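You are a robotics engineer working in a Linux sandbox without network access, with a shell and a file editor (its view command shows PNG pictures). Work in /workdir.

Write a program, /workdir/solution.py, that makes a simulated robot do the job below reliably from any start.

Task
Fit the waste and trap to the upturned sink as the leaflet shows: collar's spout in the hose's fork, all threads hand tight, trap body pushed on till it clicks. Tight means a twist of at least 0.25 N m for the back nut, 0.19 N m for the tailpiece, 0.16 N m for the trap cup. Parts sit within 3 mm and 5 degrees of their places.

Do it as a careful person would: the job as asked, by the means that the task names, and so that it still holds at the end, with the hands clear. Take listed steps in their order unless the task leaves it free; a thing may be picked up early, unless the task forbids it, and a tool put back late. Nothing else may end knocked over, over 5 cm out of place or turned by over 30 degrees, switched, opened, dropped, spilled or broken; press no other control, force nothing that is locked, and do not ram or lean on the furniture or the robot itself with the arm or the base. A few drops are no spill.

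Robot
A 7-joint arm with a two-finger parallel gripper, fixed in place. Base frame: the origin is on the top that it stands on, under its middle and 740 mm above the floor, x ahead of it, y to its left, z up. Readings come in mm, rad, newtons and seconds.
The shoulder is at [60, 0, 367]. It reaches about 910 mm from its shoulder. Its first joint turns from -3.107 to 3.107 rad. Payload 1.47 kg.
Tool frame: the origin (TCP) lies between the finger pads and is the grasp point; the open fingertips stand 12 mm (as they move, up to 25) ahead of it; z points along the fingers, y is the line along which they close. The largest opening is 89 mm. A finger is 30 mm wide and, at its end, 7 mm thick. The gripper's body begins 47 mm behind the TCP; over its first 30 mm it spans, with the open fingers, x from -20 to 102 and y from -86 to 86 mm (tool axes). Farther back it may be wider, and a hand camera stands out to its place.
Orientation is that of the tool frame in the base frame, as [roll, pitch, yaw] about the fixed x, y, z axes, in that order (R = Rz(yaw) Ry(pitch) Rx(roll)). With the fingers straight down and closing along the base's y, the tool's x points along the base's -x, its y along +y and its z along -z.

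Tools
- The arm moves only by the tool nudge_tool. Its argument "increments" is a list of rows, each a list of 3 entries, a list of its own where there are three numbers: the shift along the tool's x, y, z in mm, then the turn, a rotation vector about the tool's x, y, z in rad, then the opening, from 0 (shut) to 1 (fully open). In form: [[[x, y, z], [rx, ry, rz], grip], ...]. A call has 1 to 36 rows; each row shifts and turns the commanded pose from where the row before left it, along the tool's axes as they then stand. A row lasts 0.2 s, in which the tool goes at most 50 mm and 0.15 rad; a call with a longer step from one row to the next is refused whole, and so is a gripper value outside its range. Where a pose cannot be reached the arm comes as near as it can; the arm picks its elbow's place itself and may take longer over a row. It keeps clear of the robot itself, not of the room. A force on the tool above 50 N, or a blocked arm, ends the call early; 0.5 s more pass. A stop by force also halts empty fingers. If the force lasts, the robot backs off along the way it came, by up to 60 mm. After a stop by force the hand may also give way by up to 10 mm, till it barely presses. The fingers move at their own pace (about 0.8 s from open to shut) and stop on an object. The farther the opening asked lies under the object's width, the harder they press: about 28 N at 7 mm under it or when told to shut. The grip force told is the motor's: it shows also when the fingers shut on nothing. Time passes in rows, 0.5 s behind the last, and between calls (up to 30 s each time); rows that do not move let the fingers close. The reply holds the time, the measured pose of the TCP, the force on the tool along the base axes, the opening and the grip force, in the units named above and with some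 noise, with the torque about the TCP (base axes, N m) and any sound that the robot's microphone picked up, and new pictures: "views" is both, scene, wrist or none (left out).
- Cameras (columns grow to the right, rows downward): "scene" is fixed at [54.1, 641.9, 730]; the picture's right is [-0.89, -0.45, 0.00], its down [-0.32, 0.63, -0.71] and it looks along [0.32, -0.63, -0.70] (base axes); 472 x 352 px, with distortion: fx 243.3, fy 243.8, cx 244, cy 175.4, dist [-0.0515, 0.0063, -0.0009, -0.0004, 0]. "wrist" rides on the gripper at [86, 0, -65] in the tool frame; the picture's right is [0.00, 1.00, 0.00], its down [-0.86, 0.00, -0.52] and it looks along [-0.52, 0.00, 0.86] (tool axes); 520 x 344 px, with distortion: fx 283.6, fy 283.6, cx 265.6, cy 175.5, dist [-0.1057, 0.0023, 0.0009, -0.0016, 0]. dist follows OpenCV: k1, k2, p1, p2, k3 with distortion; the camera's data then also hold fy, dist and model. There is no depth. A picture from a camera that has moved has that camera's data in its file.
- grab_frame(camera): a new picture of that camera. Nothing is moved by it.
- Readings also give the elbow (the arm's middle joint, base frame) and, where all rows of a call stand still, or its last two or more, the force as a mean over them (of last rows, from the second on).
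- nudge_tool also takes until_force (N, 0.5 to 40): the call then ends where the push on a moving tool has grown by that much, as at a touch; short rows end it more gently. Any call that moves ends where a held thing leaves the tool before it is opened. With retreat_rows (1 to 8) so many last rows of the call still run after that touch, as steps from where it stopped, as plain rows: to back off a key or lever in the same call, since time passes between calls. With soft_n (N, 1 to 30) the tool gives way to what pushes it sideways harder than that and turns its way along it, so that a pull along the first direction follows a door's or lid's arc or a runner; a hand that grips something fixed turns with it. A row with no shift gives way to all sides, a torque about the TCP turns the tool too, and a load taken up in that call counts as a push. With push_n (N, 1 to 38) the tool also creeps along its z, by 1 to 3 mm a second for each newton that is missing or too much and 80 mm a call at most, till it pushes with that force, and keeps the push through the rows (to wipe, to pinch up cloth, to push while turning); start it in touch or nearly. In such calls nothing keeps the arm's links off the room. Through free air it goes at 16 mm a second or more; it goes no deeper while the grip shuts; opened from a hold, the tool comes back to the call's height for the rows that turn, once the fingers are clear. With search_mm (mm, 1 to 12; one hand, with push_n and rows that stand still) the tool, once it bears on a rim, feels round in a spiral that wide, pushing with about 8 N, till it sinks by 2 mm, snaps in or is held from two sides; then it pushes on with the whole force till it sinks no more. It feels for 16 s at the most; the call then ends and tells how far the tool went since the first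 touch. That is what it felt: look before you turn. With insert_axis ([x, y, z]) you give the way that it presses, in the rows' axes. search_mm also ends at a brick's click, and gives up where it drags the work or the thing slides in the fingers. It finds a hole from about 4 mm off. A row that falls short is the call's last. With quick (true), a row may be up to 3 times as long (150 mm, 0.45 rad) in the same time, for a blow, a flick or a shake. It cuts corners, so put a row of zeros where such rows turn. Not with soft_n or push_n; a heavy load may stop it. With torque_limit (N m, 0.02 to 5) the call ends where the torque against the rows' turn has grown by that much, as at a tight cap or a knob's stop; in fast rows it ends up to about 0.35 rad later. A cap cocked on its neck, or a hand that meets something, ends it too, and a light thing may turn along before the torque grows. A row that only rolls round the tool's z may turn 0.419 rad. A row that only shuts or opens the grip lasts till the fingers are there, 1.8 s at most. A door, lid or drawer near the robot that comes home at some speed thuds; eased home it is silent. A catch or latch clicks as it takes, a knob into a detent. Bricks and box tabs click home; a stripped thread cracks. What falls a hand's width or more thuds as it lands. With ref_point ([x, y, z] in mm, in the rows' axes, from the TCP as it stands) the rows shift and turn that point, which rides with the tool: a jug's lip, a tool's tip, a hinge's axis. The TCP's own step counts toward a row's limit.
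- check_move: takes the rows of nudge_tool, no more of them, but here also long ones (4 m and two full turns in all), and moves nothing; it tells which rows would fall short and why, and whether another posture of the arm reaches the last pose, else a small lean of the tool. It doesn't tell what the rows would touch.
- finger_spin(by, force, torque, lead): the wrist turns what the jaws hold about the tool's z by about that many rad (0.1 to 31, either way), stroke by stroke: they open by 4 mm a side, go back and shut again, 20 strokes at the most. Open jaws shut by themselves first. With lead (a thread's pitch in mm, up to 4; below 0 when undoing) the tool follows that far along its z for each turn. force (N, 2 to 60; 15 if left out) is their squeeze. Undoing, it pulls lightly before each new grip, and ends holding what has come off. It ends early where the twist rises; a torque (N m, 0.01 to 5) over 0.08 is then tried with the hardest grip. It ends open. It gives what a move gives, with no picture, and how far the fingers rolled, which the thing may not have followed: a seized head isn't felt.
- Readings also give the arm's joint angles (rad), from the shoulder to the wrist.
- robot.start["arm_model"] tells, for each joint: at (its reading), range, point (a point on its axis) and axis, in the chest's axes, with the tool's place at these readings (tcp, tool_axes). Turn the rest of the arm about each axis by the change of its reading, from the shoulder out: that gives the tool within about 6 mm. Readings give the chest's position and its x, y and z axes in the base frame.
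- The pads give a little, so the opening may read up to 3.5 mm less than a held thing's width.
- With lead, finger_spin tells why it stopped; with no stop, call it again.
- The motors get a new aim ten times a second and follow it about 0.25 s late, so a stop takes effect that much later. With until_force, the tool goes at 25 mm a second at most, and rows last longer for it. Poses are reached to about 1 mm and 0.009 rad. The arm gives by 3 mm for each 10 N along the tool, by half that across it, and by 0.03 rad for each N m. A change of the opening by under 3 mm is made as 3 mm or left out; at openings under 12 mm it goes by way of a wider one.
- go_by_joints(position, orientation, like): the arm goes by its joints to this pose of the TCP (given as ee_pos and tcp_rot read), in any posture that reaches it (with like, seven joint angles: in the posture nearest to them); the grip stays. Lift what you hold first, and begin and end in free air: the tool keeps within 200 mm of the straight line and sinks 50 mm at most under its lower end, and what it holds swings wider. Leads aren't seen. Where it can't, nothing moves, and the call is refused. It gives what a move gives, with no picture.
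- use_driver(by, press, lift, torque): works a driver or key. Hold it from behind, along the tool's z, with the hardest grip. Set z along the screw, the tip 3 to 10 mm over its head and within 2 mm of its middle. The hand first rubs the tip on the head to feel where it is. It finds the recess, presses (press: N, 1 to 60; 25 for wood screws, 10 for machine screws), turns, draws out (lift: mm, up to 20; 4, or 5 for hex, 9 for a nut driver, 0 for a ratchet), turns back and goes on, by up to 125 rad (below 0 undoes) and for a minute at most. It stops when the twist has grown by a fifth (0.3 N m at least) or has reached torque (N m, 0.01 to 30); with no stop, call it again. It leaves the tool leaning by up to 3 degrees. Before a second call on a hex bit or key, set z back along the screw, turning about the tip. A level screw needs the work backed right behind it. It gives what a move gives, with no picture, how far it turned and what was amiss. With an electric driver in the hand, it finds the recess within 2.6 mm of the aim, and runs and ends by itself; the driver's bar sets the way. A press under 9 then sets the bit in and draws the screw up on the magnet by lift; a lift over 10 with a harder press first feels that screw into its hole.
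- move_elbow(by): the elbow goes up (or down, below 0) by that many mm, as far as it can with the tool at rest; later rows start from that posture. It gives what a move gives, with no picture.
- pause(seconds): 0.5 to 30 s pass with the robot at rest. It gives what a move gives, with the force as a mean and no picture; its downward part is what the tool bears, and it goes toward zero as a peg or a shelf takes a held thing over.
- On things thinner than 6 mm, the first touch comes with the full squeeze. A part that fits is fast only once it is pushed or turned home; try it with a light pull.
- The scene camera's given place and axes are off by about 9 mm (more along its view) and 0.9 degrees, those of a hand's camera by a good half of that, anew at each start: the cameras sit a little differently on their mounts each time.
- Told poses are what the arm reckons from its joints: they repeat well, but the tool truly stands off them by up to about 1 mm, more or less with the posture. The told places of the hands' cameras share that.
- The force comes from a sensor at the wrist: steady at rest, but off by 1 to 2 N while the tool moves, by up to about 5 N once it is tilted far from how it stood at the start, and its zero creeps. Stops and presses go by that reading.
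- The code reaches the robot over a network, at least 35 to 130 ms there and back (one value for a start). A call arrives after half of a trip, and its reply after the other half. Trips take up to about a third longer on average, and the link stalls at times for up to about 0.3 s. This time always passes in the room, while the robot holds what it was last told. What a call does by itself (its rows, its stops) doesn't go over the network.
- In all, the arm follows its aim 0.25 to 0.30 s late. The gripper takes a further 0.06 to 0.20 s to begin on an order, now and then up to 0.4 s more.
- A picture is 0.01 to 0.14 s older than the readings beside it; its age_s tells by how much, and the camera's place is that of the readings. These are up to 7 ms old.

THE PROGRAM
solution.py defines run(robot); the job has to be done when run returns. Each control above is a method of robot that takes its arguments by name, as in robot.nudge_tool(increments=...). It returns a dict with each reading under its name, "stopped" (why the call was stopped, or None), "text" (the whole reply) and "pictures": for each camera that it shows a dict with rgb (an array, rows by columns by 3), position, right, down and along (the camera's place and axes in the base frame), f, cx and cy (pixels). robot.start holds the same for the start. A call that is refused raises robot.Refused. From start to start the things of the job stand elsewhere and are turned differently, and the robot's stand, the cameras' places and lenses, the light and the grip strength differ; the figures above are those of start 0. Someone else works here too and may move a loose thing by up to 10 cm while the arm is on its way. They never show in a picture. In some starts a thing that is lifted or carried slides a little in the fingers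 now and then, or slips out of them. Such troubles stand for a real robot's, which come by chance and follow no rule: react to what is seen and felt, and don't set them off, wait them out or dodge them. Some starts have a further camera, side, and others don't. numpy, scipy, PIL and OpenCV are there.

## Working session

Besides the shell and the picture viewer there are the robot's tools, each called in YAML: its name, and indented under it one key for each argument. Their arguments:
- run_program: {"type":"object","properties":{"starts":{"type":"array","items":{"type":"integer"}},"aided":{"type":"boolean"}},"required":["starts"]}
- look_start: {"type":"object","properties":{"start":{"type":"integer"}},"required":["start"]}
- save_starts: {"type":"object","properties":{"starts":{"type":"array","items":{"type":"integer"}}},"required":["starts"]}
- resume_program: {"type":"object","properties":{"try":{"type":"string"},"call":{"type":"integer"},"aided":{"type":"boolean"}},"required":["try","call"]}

Start 0 reads:
clock: 0.0
ee_pos: [375.8, 109.4, 381.7]
tcp_rot: [-3.141, -0.002, -3.141]
ft_force: [0.0, 0.0, 0.0]
torque: [0.0, 0.0, 0.0]
width: 88.8
gripper_force: 0.0
joint angles: [1.239, -0.682, -0.695, 2.325, -0.422, 1.393, -2.395]
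elbow: [42.2, -156.0, 619.9]
chest position: [0.1, 0.0, 366.9]
chest axes: [[1.0, 0.0, 0.0], [0.0, 1.0, 0.0], [0.0, 0.0, 1.0]]
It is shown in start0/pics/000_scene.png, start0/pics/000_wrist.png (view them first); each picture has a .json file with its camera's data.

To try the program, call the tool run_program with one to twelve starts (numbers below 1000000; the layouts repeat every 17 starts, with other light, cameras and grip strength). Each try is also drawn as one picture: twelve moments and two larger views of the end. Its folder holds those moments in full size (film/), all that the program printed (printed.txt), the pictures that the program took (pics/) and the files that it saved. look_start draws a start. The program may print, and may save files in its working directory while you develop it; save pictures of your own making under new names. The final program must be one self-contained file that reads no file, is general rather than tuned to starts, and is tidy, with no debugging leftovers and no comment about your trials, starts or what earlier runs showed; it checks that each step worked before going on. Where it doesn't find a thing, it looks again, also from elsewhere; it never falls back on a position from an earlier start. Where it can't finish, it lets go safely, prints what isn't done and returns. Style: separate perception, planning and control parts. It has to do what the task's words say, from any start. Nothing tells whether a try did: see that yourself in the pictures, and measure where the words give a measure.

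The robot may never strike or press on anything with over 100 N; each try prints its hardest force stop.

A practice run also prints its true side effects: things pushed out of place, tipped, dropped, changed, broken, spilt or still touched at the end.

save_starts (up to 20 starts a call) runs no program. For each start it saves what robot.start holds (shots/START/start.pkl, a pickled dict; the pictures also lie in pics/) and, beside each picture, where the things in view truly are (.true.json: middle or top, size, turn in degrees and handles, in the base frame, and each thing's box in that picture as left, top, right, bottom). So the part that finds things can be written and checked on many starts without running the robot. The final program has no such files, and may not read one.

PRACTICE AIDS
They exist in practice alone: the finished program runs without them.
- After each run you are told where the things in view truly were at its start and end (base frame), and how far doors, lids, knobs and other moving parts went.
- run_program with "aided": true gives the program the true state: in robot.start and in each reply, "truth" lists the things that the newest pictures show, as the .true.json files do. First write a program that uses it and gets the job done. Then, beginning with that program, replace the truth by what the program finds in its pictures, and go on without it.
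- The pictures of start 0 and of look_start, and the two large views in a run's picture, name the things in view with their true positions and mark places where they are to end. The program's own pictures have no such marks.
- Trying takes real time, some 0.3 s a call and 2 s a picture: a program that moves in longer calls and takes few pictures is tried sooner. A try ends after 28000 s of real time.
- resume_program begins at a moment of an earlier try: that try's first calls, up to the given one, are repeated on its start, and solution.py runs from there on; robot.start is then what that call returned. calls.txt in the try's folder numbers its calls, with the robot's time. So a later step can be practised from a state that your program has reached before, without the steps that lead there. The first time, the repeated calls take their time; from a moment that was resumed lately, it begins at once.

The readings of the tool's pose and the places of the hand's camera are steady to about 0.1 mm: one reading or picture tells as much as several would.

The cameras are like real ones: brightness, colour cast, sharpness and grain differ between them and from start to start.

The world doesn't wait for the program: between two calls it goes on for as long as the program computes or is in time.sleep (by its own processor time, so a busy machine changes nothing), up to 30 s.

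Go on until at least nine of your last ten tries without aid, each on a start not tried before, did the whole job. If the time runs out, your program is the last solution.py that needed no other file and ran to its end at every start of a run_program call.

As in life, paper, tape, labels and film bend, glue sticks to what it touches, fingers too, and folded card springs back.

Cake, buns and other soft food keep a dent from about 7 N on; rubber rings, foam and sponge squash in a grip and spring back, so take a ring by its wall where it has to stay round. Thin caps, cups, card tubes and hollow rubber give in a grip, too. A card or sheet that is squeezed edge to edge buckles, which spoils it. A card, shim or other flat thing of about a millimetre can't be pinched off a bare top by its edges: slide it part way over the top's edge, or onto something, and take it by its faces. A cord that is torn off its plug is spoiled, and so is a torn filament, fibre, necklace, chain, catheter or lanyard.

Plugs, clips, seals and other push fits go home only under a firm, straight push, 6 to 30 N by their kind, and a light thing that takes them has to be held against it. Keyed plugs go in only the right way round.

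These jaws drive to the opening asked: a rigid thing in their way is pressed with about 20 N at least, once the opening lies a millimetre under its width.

```bash
cd /workdir; ls -laR . | head -50; cat start0/pics/*.json; nproc; free -g; python3 -V; python3 -c "import cv2, scipy, numpy; print(cv2.__version__, scipy.__version__, numpy.__version__)"; pip list 2>/dev/null | head -50
```

```text
.:
total 16
drwxr-xr-x  4 agent agent 4096 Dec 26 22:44 .
drwxr-xr-x 22 root  root  4096 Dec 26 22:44 ..
drwxr-xr-x  2 agent agent 4096 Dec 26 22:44 pics
drwxr-xr-x  3 agent agent 4096 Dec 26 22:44 start0

./pics:
total 8
drwxr-xr-x 2 agent agent 4096 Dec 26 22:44 .
drwxr-xr-x 4 agent agent 4096 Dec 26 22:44 ..

./start0:
total 12
drwxr-xr-x 3 agent agent 4096 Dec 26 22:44 .
drwxr-xr-x 4 agent agent 4096 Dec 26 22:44 ..
drwxr-xr-x 2 agent agent 4096 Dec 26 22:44 pics

./start0/pics:
total 504
drwxr-xr-x 2 agent agent   4096 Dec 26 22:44 .
drwxr-xr-x 3 agent agent   4096 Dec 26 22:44 ..
-rw-r--r-- 1 agent agent    273 Jan  1  1970 000_scene.json
-rw-r--r-- 1 agent agent 244568 Jan  1  1970 000_scene.png
-rw-r--r-- 1 agent agent    271 Jan  1  1970 000_wrist.json
-rw-r--r-- 1 agent agent 252137 Jan  1  1970 000_wrist.png
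{"position": [54.1, 641.9, 730.0], "right": [-0.8918, -0.4524, 0.0], "down": [-0.3189, 0.6288, -0.7092], "along": [0.3208, -0.6325, -0.705], "f": 243.3, "cx": 244.0, "cy": 175.4, "fy": 243.8, "dist": [-0.0515, 0.0063, -0.0009, -0.0004, 0], "model": "radial", "age_s": 0.06}{"position": [289.1, 109.9, 447.1], "right": [-0.0001, 1.0, -0.0005], "down": [0.8566, 0.0004, 0.516], "along": [0.516, -0.0004, -0.8566], "f": 283.6, "cx": 265.6, "cy": 175.5, "fy": 283.6, "dist": [-0.1057, 0.0023, 0.0009, -0.0016, 0], "model": "radial", "age_s": 0.047}2
               total        used        free      shared  buff/cache   available
Mem:               3           0           3           0           0           3
Swap:              0           0           0
Python 3.13.15
4.12.0 1.16.1 2.3.5
```

View /workdir/start0/pics/000_scene.png

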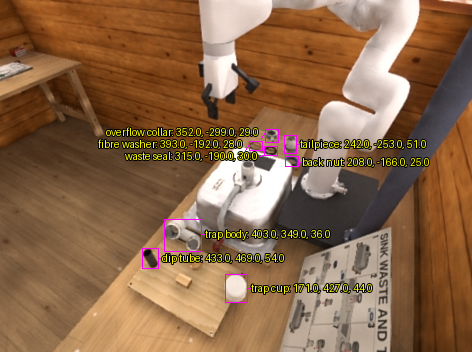

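View /workdir/start0/pics/000_wrist.png

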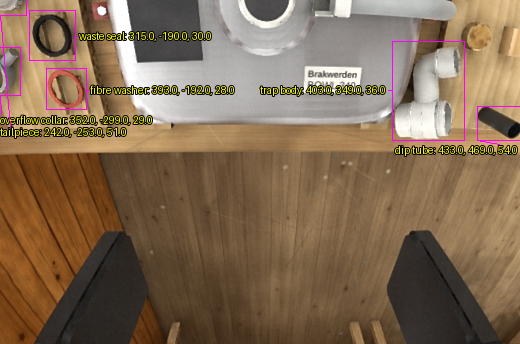

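save_starts:
  starts: [0,1,2,3,4,5,6,7,8,9,10,11,12,13,14,15,16]

```text
shots/0: start.pkl, pics/000_scene.true.json, pics/000_wrist.true.json
shots/1: start.pkl, pics/000_scene.true.json, pics/000_wrist.true.json
shots/2: start.pkl, pics/000_scene.true.json, pics/000_wrist.true.json
shots/3: start.pkl, pics/000_scene.true.json, pics/000_wrist.true.json
shots/4: start.pkl, pics/000_scene.true.json, pics/000_wrist.true.json
shots/5: start.pkl, pics/000_scene.true.json, pics/000_wrist.true.json
shots/6: start.pkl, pics/000_scene.true.json, pics/000_wrist.true.json
shots/7: start.pkl, pics/000_scene.true.json, pics/000_wrist.true.json
shots/8: start.pkl, pics/000_scene.true.json, pics/000_wrist.true.json
shots/9: start.pkl, pics/000_scene.true.json, pics/000_wrist.true.json
shots/10: start.pkl, pics/000_scene.true.json, pics/000_wrist.true.json
shots/11: start.pkl, pics/000_scene.true.json, pics/000_wrist.true.json
shots/12: start.pkl, pics/000_scene.true.json, pics/000_wrist.true.json
shots/13: start.pkl, pics/000_scene.true.json, pics/000_wrist.true.json
shots/14: start.pkl, pics/000_scene.true.json, pics/000_wrist.true.json
shots/15: start.pkl, pics/000_scene.true.json, pics/000_wrist.true.json
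shots/16: start.pkl, pics/000_scene.true.json, pics/000_wrist.true.json
```

look_start:
  start: 0

```text
clock: 0.0
ee_pos: [375.8, 109.4, 381.7]
tcp_rot: [-3.141, -0.002, -3.141]
ft_force: [0.0, 0.0, 0.0]
torque: [0.0, 0.0, 0.0]
width: 88.8
gripper_force: 0.0
joint angles: [1.239, -0.682, -0.695, 2.325, -0.422, 1.393, -2.395]
elbow: [42.2, -156.0, 619.9]
chest position: [0.1, 0.0, 366.9]
chest axes: [[1.0, 0.0, 0.0], [0.0, 1.0, 0.0], [0.0, 0.0, 1.0]]
pictures: runs/002_start0/pics/000_scene.png, runs/002_start0/pics/000_wrist.png
```

```bash
cd /workdir; ls -R shots/0 shots/1 runs; cat shots/0/pics/*.true.json; echo; python3 -c "
import pickle
d=pickle.load(open('shots/0/start.pkl','rb'))
for k,v in d.items():
    if k=='pictures':
        for c,p in v.items():
            print(c,{a:(b if a!='rgb' else b.shape) for a,b in p.items()})
    else: print(k,v)
"; ls shots/*/pics | grep side
```

```text
runs:
002_start0

runs/002_start0:
pics

runs/002_start0/pics:
000_scene.json
000_scene.png
000_wrist.json
000_wrist.png

shots/0:
pics
start.pkl

shots/0/pics:
000_scene.json
000_scene.png
000_scene.true.json
000_wrist.json
000_wrist.png
000_wrist.true.json

shots/1:
pics
start.pkl

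shots/1/pics:
000_scene.json
000_scene.png
000_scene.true.json
000_wrist.json
000_wrist.png
000_wrist.true.json
{"time_s": 0.0, "things": [{"name": "waste seal", "centre": [315.0, -190.0, 30.0], "size": [58.0, 58.0, 8.0], "yaw": 90.0, "tilt": 0, "foot_top_z": [26.0, 34.0], "box": [264, 146, 277, 155]}, {"name": "overflow collar", "centre": [352.0, -299.0, 29.0], "size": [85.0, 58.0, 22.0], "yaw": 120.0, "tilt": 0, "foot_top_z": [18.0, 40.0], "box": [265, 129, 278, 142]}, {"name": "fibre washer", "centre": [393.0, -192.0, 28.0], "size": [58.0, 58.0, 4.0], "yaw": 93.0, "tilt": 0, "foot_top_z": [26.0, 30.0], "box": [249, 141, 262, 150]}, {"name": "dip tube", "centre": [433.0, 469.0, 54.0], "size": [26.0, 26.0, 72.0], "yaw": -92.0, "tilt": 0, "foot_top_z": [18.0, 90.0], "box": [142, 248, 158, 268]}, {"name": "back nut", "centre": [208.0, -166.0, 25.0], "size": [57.0, 57.0, 14.0], "yaw": 30.0, "tilt": 0, "foot_top_z": [18.0, 32.0], "box": [285, 156, 298, 166]}, {"name": "tailpiece", "centre": [242.0, -253.0, 51.0], "size": [55.0, 55.0, 66.0], "yaw": 87.0, "tilt": 0, "foot_top_z": [18.0, 84.0], "box": [284, 135, 296, 153]}, {"name": "trap body", "centre": [403.0, 349.0, 36.0], "size": [128.0, 58.0, 84.0], "yaw": -173.0, "tilt": 49, "foot_top_z": [-32.0, 104.0], "box": [164, 219, 201, 251]}, {"name": "trap cup", "centre": [171.0, 427.0, 44.0], "size": [59.0, 59.0, 51.0], "yaw": -123.0, "tilt": 0, "foot_top_z": [18.0, 69.0], "box": [225, 274, 247, 302]}]}{"time_s": 0.0, "things": [{"name": "waste seal", "centre": [315.0, -190.0, 30.0], "size": [58.0, 58.0, 8.0], "yaw": 90.0, "tilt": 0, "foot_top_z": [26.0, 34.0], "box": [29, 10, 75, 60]}, {"name": "overflow collar", "centre": [352.0, -299.0, 29.0], "size": [85.0, 58.0, 22.0], "yaw": 120.0, "tilt": 0, "foot_top_z": [18.0, 40.0],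 "box": [-17, 47, 20, 95]}, {"name": "fibre washer", "centre": [393.0, -192.0, 28.0], "size": [58.0, 58.0, 4.0], "yaw": 93.0, "tilt": 0, "foot_top_z": [26.0, 30.0], "box": [46, 68, 86, 109]}, {"name": "dip tube", "centre": [433.0, 469.0, 54.0], "size": [26.0, 26.0, 72.0], "yaw": -92.0, "tilt": 0, "foot_top_z": [18.0, 90.0], "box": [477, 106, 522, 140]}, {"name": "back nut", "centre": [208.0, -166.0, 25.0], "size": [57.0, 57.0, 14.0], "yaw": 30.0, "tilt": 0, "foot_top_z": [18.0, 32.0]}, {"name": "tailpiece", "centre": [242.0, -253.0, 51.0], "size": [55.0, 55.0, 66.0], "yaw": 87.0, "tilt": 0, "foot_top_z": [18.0, 84.0], "box": [-5, -9, 26, 15]}, {"name": "trap body", "centre": [403.0, 349.0, 36.0], "size": [128.0, 58.0, 84.0], "yaw": -173.0, "tilt": 49, "foot_top_z": [-32.0, 104.0], "box": [392, 41, 464, 140]}, {"name": "trap cup", "centre": [171.0, 427.0, 44.0], "size": [59.0, 59.0, 51.0], "yaw": -123.0, "tilt": 0, "foot_top_z": [18.0, 69.0]}]}
stopped None
text clock: 0.0
ee_pos: [375.8, 109.4, 381.7]
tcp_rot: [-3.141, -0.002, -3.141]
ft_force: [0.0, 0.0, 0.0]
torque: [0.0, 0.0, 0.0]
width: 88.8
gripper_force: 0.0
joint angles: [1.239, -0.682, -0.695, 2.325, -0.422, 1.393, -2.395]
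elbow: [42.2, -156.0, 619.9]
chest position: [0.1, 0.0, 366.9]
chest axes: [[1.0, 0.0, 0.0], [0.0, 1.0, 0.0], [0.0, 0.0, 1.0]]
clock 0.0
ee_pos [375.8, 109.4, 381.7]
tcp_rot [-3.141, -0.002, -3.141]
ft_force [0.0, 0.0, 0.0]
torque [0.0, 0.0, 0.0]
width 88.8
gripper_force 0.0
joint angles [1.239, -0.682, -0.695, 2.325, -0.422, 1.393, -2.395]
elbow [42.2, -156.0, 619.9]
chest position [0.1, 0.0, 366.9]
chest axes [[1.0, 0.0, 0.0], [0.0, 1.0, 0.0], [0.0, 0.0, 1.0]]
scene {'position': array([ 54.1, 641.9, 730. ]), 'right': array([-0.8918, -0.4524,  0.    ]), 'down': array([-0.3189,  0.6288, -0.7092]), 'along': array([ 0.3208, -0.6325, -0.705 ]), 'f': 243.3, 'cx': 244.0, 'cy': 175.4, 'fy': 243.8, 'dist': array([-0.0515,  0.0063, -0.0009, -0.0004,  0.    ]), 'model': 'radial', 'age_s': 0.06, 'rgb': (352, 472, 3)}
wrist {'position': array([289.1, 109.9, 447.1]), 'right': array([-1.e-04,  1.e+00, -5.e-04]), 'down': array([8.566e-01, 4.000e-04, 5.160e-01]), 'along': array([ 5.160e-01, -4.000e-04, -8.566e-01]), 'f': 283.6, 'cx': 265.6, 'cy': 175.5, 'fy': 283.6, 'dist': array([-0.1057,  0.0023,  0.0009, -0.0016,  0.    ]), 'model': 'radial', 'age_s': 0.047, 'rgb': (344, 520, 3)}
arm_model {'at': [1.24006, -0.68295, -0.69429, 2.32425, -0.42202, 1.39347, -2.39494], 'range': [[-3.05433, 3.05433], [-2.02458, 2.05949], [-3.05433, 3.05433], [-0.05236, 3.15905], [-3.05433, 3.05433], [-1.65806, 3.10669], [-3.05433, 3.05433]], 'point': [[60.0, 0.0, 0.0], [60.0, 0.0, 0.0], [-0.1, -174.9, 227.3], [41.9, -156.2, 252.8], [320.2, 57.8, 261.7], [320.2, 57.8, 261.7], [375.9, 109.3, 164.6]], 'axis': [[0.0, 0.0, 1.0], [-0.9458, 0.3248, 0.0], [-0.2049, -0.5968, 0.7758], [-0.5656, 0.719, 0.4038], [0.7228, 0.668, -0.1771], [-0.6787, 0.7345, 0.0007], [-0.001, 0.0, -1.0]], 'slides': [False, False, False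, False, False, False, False], 'tcp': [375.8, 109.3, 14.8], 'tool_axes': [[-1.0, 0.0008, 0.001], [0.0008, 1.0, 0.0], [-0.001, 0.0, -1.0]]}
```

```bash
cd /workdir; mkdir -p v; cat > up.py <<'E'
import sys,cv2
# up.py in out scale [x0 y0 x1 y1]
im=cv2.imread(sys.argv[1]); s=float(sys.argv[3])
if len(sys.argv)>4:
    x0,y0,x1,y1=map(int,sys.argv[4:8]); im=im[y0:y1,x0:x1]
cv2.imwrite(sys.argv[2],cv2.resize(im,None,fx=s,fy=s,interpolation=cv2.INTER_CUBIC))
E
python3 up.py shots/0/pics/000_scene.png v/a.png 3; python3 up.py shots/0/pics/000_wrist.png v/b.png 3
python3 - <<'E'
import json,pickle
for s in range(17):
    d=pickle.load(open(f'shots/{s}/start.pkl','rb'))
    t=json.load(open(f'shots/{s}/pics/000_scene.true.json'))
    print(s,d['ee_pos'],d['tcp_rot'],list(d['pictures']),d['pictures']['scene']['position'],d['pictures']['scene']['along'],d['pictures']['scene']['rgb'].shape,d['pictures']['wrist']['rgb'].shape,d['pictures']['wrist']['f'],d['chest position'])
    for x in t['things']: print('    ',x['name'],x['centre'],x['size'],x['yaw'],x['tilt'],x['foot_top_z'])
E
```

```text
0 [375.8, 109.4, 381.7] [-3.141, -0.002, -3.141] ['scene', 'wrist'] [ 54.1 641.9 730. ] [ 0.3208 -0.6325 -0.705 ] (352, 472, 3) (344, 520, 3) 283.6 [0.1, 0.0, 366.9]
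     waste seal [315.0, -190.0, 30.0] [58.0, 58.0, 8.0] 90.0 0 [26.0, 34.0]
     overflow collar [352.0, -299.0, 29.0] [85.0, 58.0, 22.0] 120.0 0 [18.0, 40.0]
     fibre washer [393.0, -192.0, 28.0] [58.0, 58.0, 4.0] 93.0 0 [26.0, 30.0]
     dip tube [433.0, 469.0, 54.0] [26.0, 26.0, 72.0] -92.0 0 [18.0, 90.0]
     back nut [208.0, -166.0, 25.0] [57.0, 57.0, 14.0] 30.0 0 [18.0, 32.0]
     tailpiece [242.0, -253.0, 51.0] [55.0, 55.0, 66.0] 87.0 0 [18.0, 84.0]
     trap body [403.0, 349.0, 36.0] [128.0, 58.0, 84.0] -173.0 49 [-32.0, 104.0]
     trap cup [171.0, 427.0, 44.0] [59.0, 59.0, 51.0] -123.0 0 [18.0, 69.0]
1 [390.8, 21.6, 472.9] [3.141, 0.0, 3.14] ['scene', 'wrist'] [396.8 642.9 729. ] [-0.2527 -0.5579 -0.7905] (352, 472, 3) (344, 520, 3) 283.6 [-0.1, -0.1, 367.0]
     waste seal [344.0, -81.0, 27.0] [58.0, 58.0, 8.0] 93.0 10 [17.0, 36.0]
     overflow collar [500.0, -169.0, 29.0] [85.0, 58.0, 22.0] -116.0 0 [18.0, 40.0]
     fibre washer [451.0, -43.0, 28.0] [58.0, 58.0, 4.0] 93.0 0 [26.0, 30.0]
     dip tube [468.0, 564.0, 54.0] [26.0, 26.0, 72.0] 96.0 0 [18.0, 90.0]
     back nut [263.0, -51.0, 25.0] [57.0, 57.0, 14.0] 8.0 0 [18.0, 32.0]
     tailpiece [389.0, -215.0, 33.0] [55.0, 55.0, 66.0] 1.0 0 [0.0, 66.0]
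     trap body [365.0, 595.0, 60.0] [128.0, 58.0, 84.0] 90.0 0 [18.0, 102.0]
     trap cup [257.0, 633.0, 44.0] [59.0, 59.0, 51.0] 97.0 0 [18.0, 69.0]
2 [376.5, 107.9, 448.6] [3.141, 0.0, 3.141] ['scene', 'wrist'] [398.3 492.6 728.7] [-0.1384 -0.5737 -0.8073] (352, 472, 3) (344, 520, 3) 283.6 [-0.1, 0.1, 367.1]
     waste seal [230.0, -286.0, 30.0] [58.0, 58.0, 8.0] 45.0 0 [26.0, 34.0]
     overflow collar [192.0, -379.0, 29.0] [85.0, 58.0, 22.0] -73.0 0 [18.0, 40.0]
     fibre washer [294.0, -350.0, 28.0] [58.0, 58.0, 4.0] 45.0 0 [26.0, 30.0]
     dip tube [514.0, 193.0, 36.0] [26.0, 26.0, 72.0] 168.0 0 [0.0, 72.0]
     back nut [162.0, -198.0, 25.0] [57.0, 57.0, 14.0] 117.0 0 [18.0, 32.0]
     tailpiece [125.0, -294.0, 51.0] [55.0, 55.0, 66.0] 47.0 0 [18.0, 84.0]
     trap body [719.0, -4.0, 35.0] [128.0, 58.0, 84.0] -34.0 91 [-14.0, 84.0]
     trap cup [572.0, 302.0, 34.0] [59.0, 59.0, 51.0] 72.0 21 [-4.0, 72.0]
3 [329.7, -205.1, 448.5] [-3.14, 0.0, -3.14] ['scene', 'wrist'] [225.1 493.8 729.1] [ 0.3926 -0.4809 -0.7839] (352, 472, 3) (344, 520, 3) 283.6 [-0.0, 0.1, 366.8]
     waste seal [366.0, -178.0, 27.0] [58.0, 58.0, 8.0] 88.0 11 [18.0, 37.0]
     overflow collar [419.0, -331.0, 11.0] [85.0, 58.0, 22.0] -110.0 0 [0.0, 22.0]
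     fibre washer [443.0, -181.0, 25.0] [58.0, 58.0, 4.0] 91.0 10 [18.0, 32.0]
     dip tube [403.0, 541.0, 54.0] [26.0, 26.0, 72.0] -176.0 0 [18.0, 90.0]
     back nut [267.0, -162.0, 25.0] [57.0, 57.0, 14.0] 28.0 0 [18.0, 32.0]
     tailpiece [272.0, -317.0, 41.0] [55.0, 55.0, 66.0] -42.0 23 [-5.0, 86.0]
     trap body [453.0, 422.0, 42.0] [128.0, 58.0, 84.0] -80.0 84 [-3.0, 87.0]
     trap cup [298.0, 509.0, 44.0] [59.0, 59.0, 51.0] 170.0 0 [18.0, 69.0]
4 [414.3, -106.4, 385.4] [-3.142, 0.0, -3.142] ['scene', 'wrist'] [  56.  -497.1  728.1] [ 0.4706  0.2201 -0.8545] (352, 472, 3) (344, 520, 3) 283.6 [-0.0, -0.0, 366.8]
     waste seal [143.0, -359.0, 27.0] [58.0, 58.0, 8.0] 40.0 11 [16.0, 39.0]
     overflow collar [179.0, -521.0, 29.0] [85.0, 58.0, 22.0] -167.0 0 [18.0, 40.0]
     fibre washer [227.0, -429.0, 28.0] [58.0, 58.0, 4.0] 43.0 0 [26.0, 30.0]
     dip tube [637.0, -69.0, 26.0] [26.0, 26.0, 72.0] 109.0 66 [-6.0, 57.0]
     back nut [32.0, -293.0, 25.0] [57.0, 57.0, 14.0] 67.0 0 [18.0, 32.0]
     tailpiece [49.0, -441.0, 51.0] [55.0, 55.0, 66.0] -142.0 0 [18.0, 84.0]
     trap body [503.0, 213.0, 35.0] [128.0, 58.0, 84.0] -145.0 90 [-14.0, 84.0]
     trap cup [669.0, 60.0, 44.0] [59.0, 59.0, 51.0] -92.0 0 [18.0, 69.0]
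5 [334.2, 294.6, 433.1] [-3.14, 0.0, -3.141] ['scene', 'wrist'] [ 54.3 643.2 729.1] [ 0.3342 -0.5314 -0.7784] (352, 472, 3) (344, 520, 3) 283.6 [0.2, 0.1, 366.8]
     waste seal [354.0, -141.0, 30.0] [58.0, 58.0, 8.0] 89.0 0 [26.0, 34.0]
     overflow collar [421.0, -256.0, 29.0] [85.0, 58.0, 22.0] -3.0 0 [18.0, 40.0]
     fibre washer [458.0, -172.0, 26.0] [58.0, 58.0, 4.0] 97.0 12 [17.0, 35.0]
     dip tube [270.0, 401.0, 36.0] [26.0, 26.0, 72.0] 112.0 0 [0.0, 72.0]
     back nut [270.0, -151.0, 25.0] [57.0, 57.0, 14.0] 98.0 0 [18.0, 32.0]
     tailpiece [274.0, -269.0, 51.0] [55.0, 55.0, 66.0] -22.0 0 [18.0, 84.0]
     trap body [329.0, 554.0, 43.0] [128.0, 58.0, 84.0] -103.0 90 [7.0, 79.0]
     trap cup [494.0, 529.0, 44.0] [59.0, 59.0, 51.0] -54.0 0 [18.0, 69.0]
6 [317.6, -246.2, 467.8] [-3.141, 0.0, -3.14] ['scene', 'wrist'] [ 58.4 645.1 730.6] [ 0.6514 -0.383  -0.655 ] (352, 472, 3) (344, 520, 3) 283.6 [0.0, 0.2, 367.0]
     waste seal [362.0, -176.0, 27.0] [58.0, 58.0, 8.0] 86.0 11 [18.0, 37.0]
     overflow collar [481.0, -305.0, 21.0] [85.0, 58.0, 22.0] 76.0 14 [-1.0, 43.0]
     fibre washer [443.0, -142.0, 28.0] [58.0, 58.0, 4.0] 88.0 0 [26.0, 30.0]
     dip tube [434.0, 387.0, 36.0] [26.0, 26.0, 72.0] -88.0 0 [0.0, 72.0]
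     back nut [314.0, -318.0, 7.0] [57.0, 57.0, 14.0] -159.0 0 [0.0, 14.0]
     tailpiece [223.0, -73.0, 41.0] [55.0, 55.0, 66.0] -14.0 23 [-5.0, 87.0]
     trap body [470.0, 609.0, 35.0] [128.0, 58.0, 84.0] 68.0 90 [-14.0, 84.0]
     trap cup [237.0, 498.0, 44.0] [59.0, 59.0, 51.0] -69.0 0 [18.0, 69.0]
7 [328.0, 326.6, 439.0] [3.142, 0.0, 3.141] ['scene', 'wrist'] [ 55.9 497.2 728. ] [ 0.4605 -0.2236 -0.859 ] (352, 472, 3) (344, 520, 3) 283.6 [-0.2, -0.1, 367.0]
     waste seal [365.0, -140.0, 30.0] [58.0, 58.0, 8.0] 90.0 0 [26.0, 34.0]
     overflow collar [479.0, -249.0, 29.0] [85.0, 58.0, 22.0] 172.0 0 [18.0, 40.0]
     fibre washer [455.0, -140.0, 28.0] [58.0, 58.0, 4.0] 90.0 0 [26.0, 30.0]
     dip tube [469.0, 385.0, 32.0] [26.0, 26.0, 72.0] -15.0 93 [15.0, 50.0]
     back nut [274.0, -111.0, 25.0] [57.0, 57.0, 14.0] -7.0 0 [18.0, 32.0]
     tailpiece [229.0, -307.0, 41.0] [55.0, 55.0, 66.0] -3.0 25 [-3.0, 85.0]
     trap body [351.0, 542.0, 60.0] [128.0, 58.0, 84.0] -110.0 0 [18.0, 102.0]
     trap cup [233.0, 545.0, 44.0] [59.0, 59.0, 51.0] -163.0 0 [18.0, 69.0]
8 [373.2, -10.7, 476.1] [3.142, 0.002, 3.138] ['scene', 'wrist'] [ 58.5 499.8 729.4] [ 0.6627 -0.0213 -0.7486] (352, 472, 3) (344, 520, 3) 283.6 [-0.1, 0.1, 367.0]
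     waste seal [355.0, 47.0, 27.0] [58.0, 58.0, 8.0] 88.0 11 [16.0, 39.0]
     overflow collar [397.0, -110.0, 11.0] [85.0, 58.0, 22.0] 22.0 0 [0.0, 22.0]
     fibre washer [455.0, 60.0, 28.0] [58.0, 58.0, 4.0] 90.0 0 [26.0, 30.0]
     dip tube [423.0, 699.0, 54.0] [26.0, 26.0, 72.0] -90.0 0 [18.0, 90.0]
     back nut [265.0, 101.0, 25.0] [57.0, 57.0, 14.0] 72.0 0 [18.0, 32.0]
     tailpiece [292.0, -78.0, 51.0] [55.0, 55.0, 66.0] 146.0 0 [18.0, 84.0]
     trap body [448.0, 626.0, 41.0] [128.0, 58.0, 84.0] 2.0 90 [3.0, 80.0]
     trap cup [210.0, 608.0, 34.0] [59.0, 59.0, 51.0] -156.0 21 [-3.0, 71.0]
9 [411.9, -151.7, 407.2] [3.142, 0.0, -3.141] ['scene', 'wrist'] [404.4 491.6 730.6] [ 0.3491 -0.663  -0.6623] (352, 472, 3) (344, 520, 3) 283.6 [-0.1, -0.0, 367.0]
     waste seal [230.0, -286.0, 30.0] [58.0, 58.0, 8.0] 45.0 0 [26.0, 34.0]
     overflow collar [230.0, -395.0, 29.0] [85.0, 58.0, 22.0] 133.0 0 [18.0, 40.0]
     fibre washer [294.0, -350.0, 28.0] [58.0, 58.0, 4.0] 45.0 0 [26.0, 30.0]
     dip tube [554.0, 136.0, 36.0] [26.0, 26.0, 72.0] 90.0 0 [0.0, 72.0]
     back nut [160.0, -339.0, 25.0] [57.0, 57.0, 14.0] 136.0 0 [18.0, 32.0]
     tailpiece [109.0, -424.0, 33.0] [55.0, 55.0, 66.0] 68.0 0 [0.0, 66.0]
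     trap body [679.0, 163.0, 60.0] [128.0, 58.0, 84.0] 45.0 0 [18.0, 102.0]
     trap cup [735.0, 73.0, 44.0] [59.0, 59.0, 51.0] 68.0 0 [18.0, 69.0]
10 [361.6, -51.1, 466.8] [-3.14, -0.002, -3.141] ['scene', 'wrist'] [ 226.9 -643.6  730.4] [ 0.5425  0.5036 -0.6723] (352, 472, 3) (344, 520, 3) 283.6 [0.0, 0.1, 367.0]
     waste seal [301.0, -216.0, 30.0] [58.0, 58.0, 8.0] 45.0 0 [26.0, 34.0]
     overflow collar [232.0, -280.0, 29.0] [85.0, 58.0, 22.0] -149.0 0 [18.0, 40.0]
     fibre washer [361.0, -293.0, 28.0] [58.0, 58.0, 4.0] 48.0 0 [26.0, 30.0]
     dip tube [763.0, -17.0, 36.0] [26.0, 26.0, 72.0] -41.0 0 [0.0, 72.0]
     back nut [242.0, -125.0, 25.0] [57.0, 57.0, 14.0] 168.0 0 [18.0, 32.0]
     tailpiece [156.0, -173.0, 51.0] [55.0, 55.0, 66.0] -118.0 0 [18.0, 84.0]
     trap body [707.0, 127.0, 43.0] [128.0, 58.0, 84.0] -34.0 88 [9.0, 78.0]
     trap cup [810.0, 223.0, 44.0] [59.0, 59.0, 51.0] -103.0 0 [18.0, 69.0]
11 [220.5, -298.8, 448.9] [-3.142, 0.002, 3.14] ['scene', 'wrist'] [ 395.7 -495.5  727.9] [-0.3366  0.3558 -0.8718] (352, 472, 3) (344, 520, 3) 283.6 [-0.0, 0.2, 367.0]
     waste seal [301.0, -216.0, 30.0] [58.0, 58.0, 8.0] 45.0 0 [26.0, 34.0]
     overflow collar [216.0, -292.0, 29.0] [85.0, 58.0, 22.0] 88.0 0 [18.0, 40.0]
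     fibre washer [352.0, -287.0, 28.0] [58.0, 58.0, 4.0] 45.0 16 [18.0, 38.0]
     dip tube [774.0, 156.0, 54.0] [26.0, 26.0, 72.0] -147.0 0 [18.0, 90.0]
     back nut [290.0, -105.0, 25.0] [57.0, 57.0, 14.0] -28.0 0 [18.0, 32.0]
     tailpiece [454.0, -310.0, 41.0] [55.0, 55.0, 66.0] 127.0 22 [-3.0, 84.0]
     trap body [749.0, 233.0, 60.0] [128.0, 58.0, 84.0] 45.0 0 [18.0, 102.0]
     trap cup [610.0, 229.0, 44.0] [59.0, 59.0, 51.0] -105.0 0 [18.0, 69.0]
12 [407.3, -232.4, 484.7] [-3.141, 0.0, 3.14] ['scene', 'wrist'] [ 220.7 -492.8  728.5] [ 0.0511  0.5626 -0.8251] (352, 472, 3) (344, 520, 3) 283.6 [0.1, -0.1, 366.9]
     waste seal [60.0, -365.0, 30.0] [58.0, 58.0, 8.0] 0.0 0 [26.0, 34.0]
     overflow collar [-37.0, -433.0, 29.0] [85.0, 58.0, 22.0] 8.0 0 [18.0, 40.0]
     fibre washer [60.0, -455.0, 28.0] [58.0, 58.0, 4.0] 0.0 0 [26.0, 30.0]
     dip tube [729.0, -459.0, 54.0] [26.0, 26.0, 72.0] 61.0 0 [18.0, 90.0]
     back nut [-5.0, -280.0, 25.0] [57.0, 57.0, 14.0] -43.0 0 [18.0, 32.0]
     tailpiece [-115.0, -295.0, 33.0] [55.0, 55.0, 66.0] -31.0 0 [0.0, 66.0]
     trap body [714.0, -298.0, 43.0] [128.0, 58.0, 84.0] 19.0 90 [7.0, 79.0]
     trap cup [658.0, -449.0, 44.0] [59.0, 59.0, 51.0] -103.0 0 [18.0, 69.0]
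13 [340.9, -190.5, 430.4] [3.142, 0.002, -3.14] ['scene', 'wrist'] [400.3 642.7 728.6] [ 0.0242 -0.5735 -0.8188] (352, 472, 3) (344, 520, 3) 283.6 [-0.0, 0.1, 366.9]
     waste seal [276.0, -133.0, 22.0] [58.0, 58.0, 8.0] 79.0 0 [18.0, 26.0]
     overflow collar [482.0, -276.0, 11.0] [85.0, 58.0, 22.0] -58.0 0 [0.0, 22.0]
     fibre washer [455.0, -90.0, 28.0] [58.0, 58.0, 4.0] 90.0 0 [26.0, 30.0]
     dip tube [311.0, 429.0, 36.0] [26.0, 26.0, 72.0] 139.0 0 [0.0, 72.0]
     back nut [383.0, -268.0, 7.0] [57.0, 57.0, 14.0] -48.0 0 [0.0, 14.0]
     tailpiece [203.0, -303.0, 24.0] [55.0, 55.0, 66.0] 160.0 98 [-20.0, 67.0]
     trap body [406.0, 637.0, 43.0] [128.0, 58.0, 84.0] 15.0 90 [7.0, 79.0]
     trap cup [434.0, 522.0, 44.0] [59.0, 59.0, 51.0] 41.0 0 [18.0, 69.0]
14 [440.3, 36.3, 400.5] [-3.14, 0.001, -3.14] ['scene', 'wrist'] [ 55.5 643.9 568.3] [ 0.4057 -0.4479 -0.7967] (352, 472, 3) (344, 520, 3) 283.6 [-0.1, 0.1, 367.1]
     waste seal [320.0, 96.0, 30.0] [58.0, 58.0, 8.0] 91.0 12 [20.0, 40.0]
     overflow collar [385.0, -18.0, 29.0] [85.0, 58.0, 22.0] -58.0 0 [18.0, 40.0]
     fibre washer [396.0, 95.0, 24.0] [58.0, 58.0, 4.0] 92.0 9 [17.0, 32.0]
     dip tube [143.0, 628.0, 36.0] [26.0, 26.0, 72.0] -8.0 0 [0.0, 72.0]
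     back nut [211.0, 123.0, 25.0] [57.0, 57.0, 14.0] 91.0 0 [18.0, 32.0]
     tailpiece [194.0, 27.0, 51.0] [55.0, 55.0, 66.0] 56.0 0 [18.0, 84.0]
     trap body [229.0, 693.0, 43.0] [128.0, 58.0, 84.0] -2.0 90 [7.0, 79.0]
     trap cup [428.0, 641.0, 44.0] [59.0, 59.0, 51.0] 138.0 0 [18.0, 69.0]
15 [297.9, 118.4, 475.1] [-3.141, 0.0, 3.141] ['scene', 'wrist'] [396.6 494.7 727.9] [-0.2617 -0.4104 -0.8736] (352, 472, 3) (344, 520, 3) 283.6 [-0.0, -0.0, 366.9]
     waste seal [365.0, -190.0, 30.0] [58.0, 58.0, 8.0] 90.0 0 [26.0, 34.0]
     overflow collar [388.0, -314.0, 29.0] [85.0, 58.0, 22.0] -112.0 0 [18.0, 40.0]
     fibre washer [443.0, -203.0, 25.0] [58.0, 58.0, 4.0] 87.0 11 [16.0, 35.0]
     dip tube [276.0, 351.0, 26.0] [26.0, 26.0, 72.0] -8.0 66 [-4.0, 55.0]
     back nut [227.0, -147.0, 19.0] [57.0, 57.0, 14.0] -117.0 26 [-4.0, 42.0]
     tailpiece [281.0, -282.0, 51.0] [55.0, 55.0, 66.0] -116.0 0 [18.0, 84.0]
     trap body [407.0, 491.0, 43.0] [128.0, 58.0, 84.0] -54.0 90 [7.0, 79.0]
     trap cup [227.0, 350.0, 34.0] [59.0, 59.0, 51.0] 109.0 23 [-5.0, 74.0]
16 [307.4, 90.5, 453.4] [3.142, 0.0, -3.141] ['scene', 'wrist'] [ 59.4 647.8 730.7] [ 0.7323 -0.1706 -0.6593] (352, 472, 3) (344, 520, 3) 283.6 [-0.0, -0.1, 366.9]
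     waste seal [296.0, -107.0, 22.0] [58.0, 58.0, 8.0] 101.0 0 [18.0, 26.0]
     overflow collar [522.0, -251.0, 11.0] [85.0, 58.0, 22.0] 71.0 0 [0.0, 22.0]
     fibre washer [449.0, -123.0, 26.0] [58.0, 58.0, 4.0] 91.0 12 [18.0, 34.0]
     dip tube [522.0, 442.0, 36.0] [26.0, 26.0, 72.0] 102.0 0 [0.0, 72.0]
     back nut [319.0, -285.0, 7.0] [57.0, 57.0, 14.0] -44.0 0 [0.0, 14.0]
     tailpiece [428.0, -274.0, 33.0] [55.0, 55.0, 66.0] -106.0 0 [0.0, 66.0]
     trap body [526.0, 575.0, 33.0] [128.0, 58.0, 84.0] -121.0 85 [-4.0, 71.0]
     trap cup [264.0, 510.0, 44.0] [59.0, 59.0, 51.0] -48.0 0 [18.0, 69.0]
```

View /workdir/v/a.png

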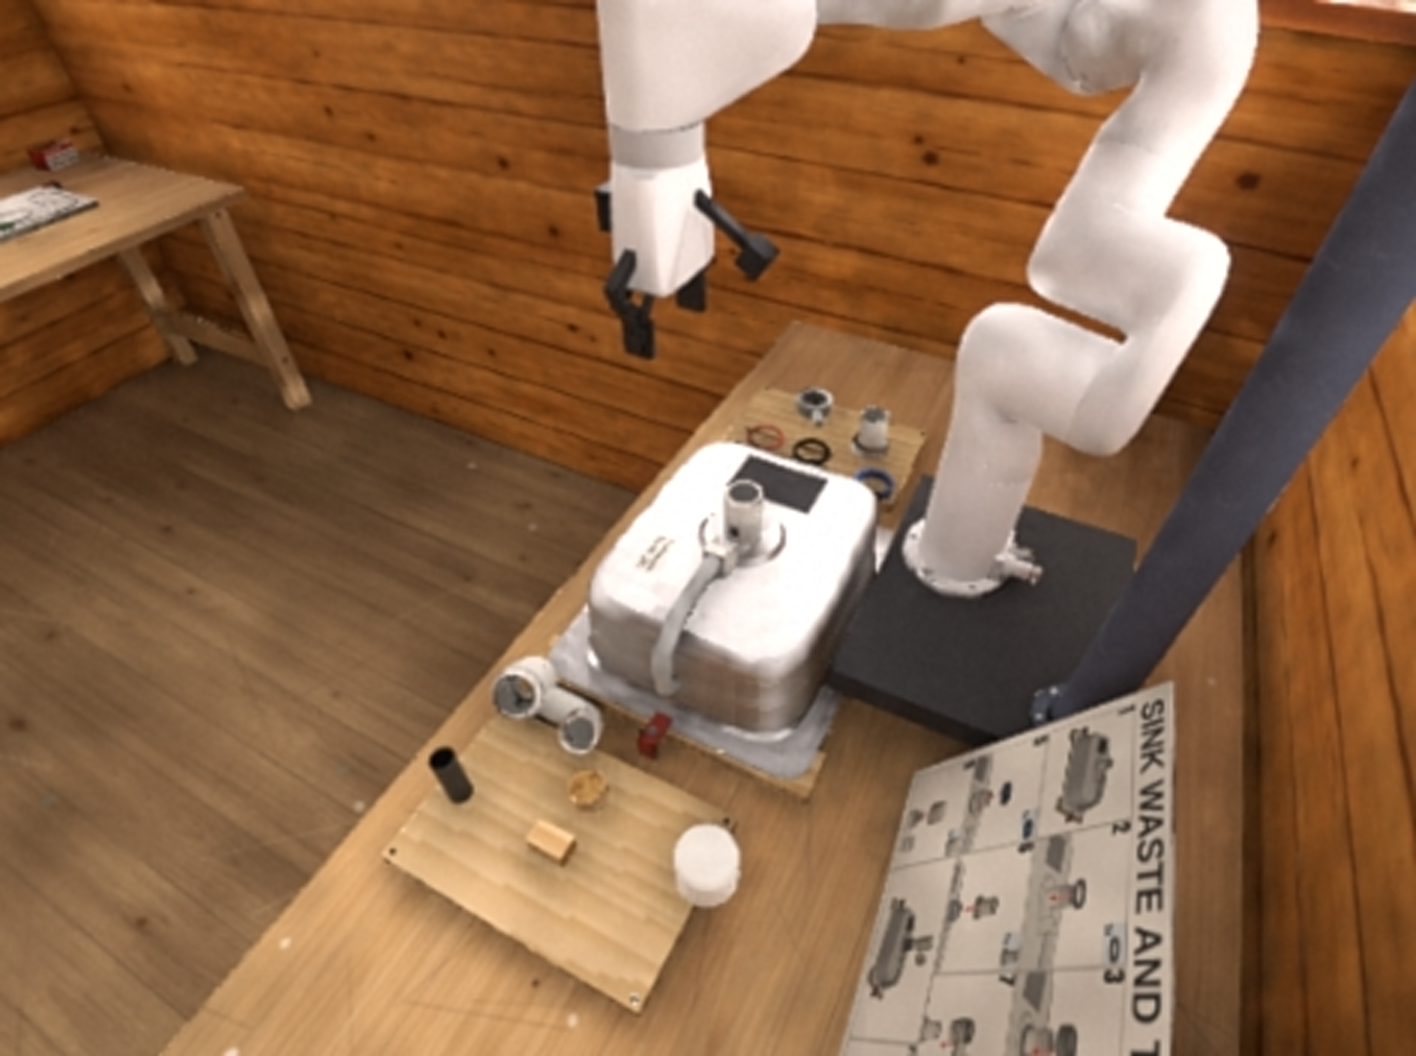

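View /workdir/v/b.png

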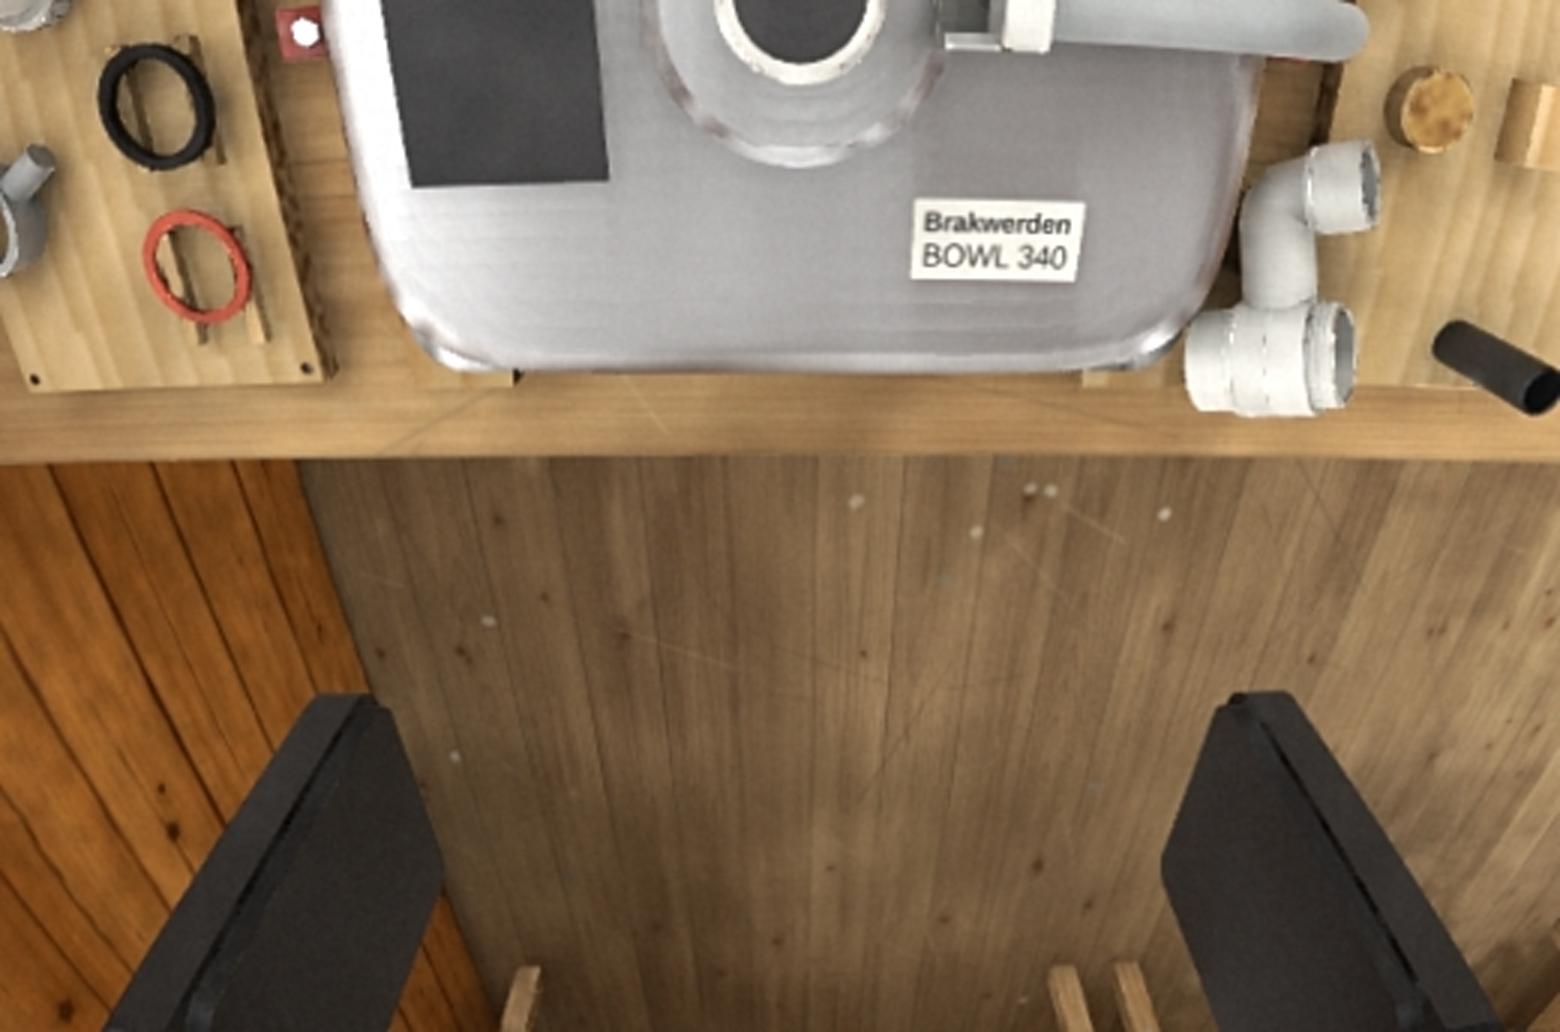

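```bash
cd /workdir; python3 - <<'E'
import cv2,numpy as np
for k,rng in enumerate([range(1,7),range(7,13),range(13,17)]):
    ims=[cv2.resize(cv2.imread(f'shots/{s}/pics/000_scene.png'),None,fx=1.5,fy=1.5,interpolation=cv2.INTER_CUBIC) for s in rng]
    for im,s in zip(ims,rng): cv2.putText(im,str(s),(10,30),0,1,(0,255,0),2)
    rows=[np.hstack(ims[i:i+2]) for i in range(0,len(ims),2)]
    cv2.imwrite(f'v/m{k}.png',np.vstack(rows))
E
```

```text
(no output)
```

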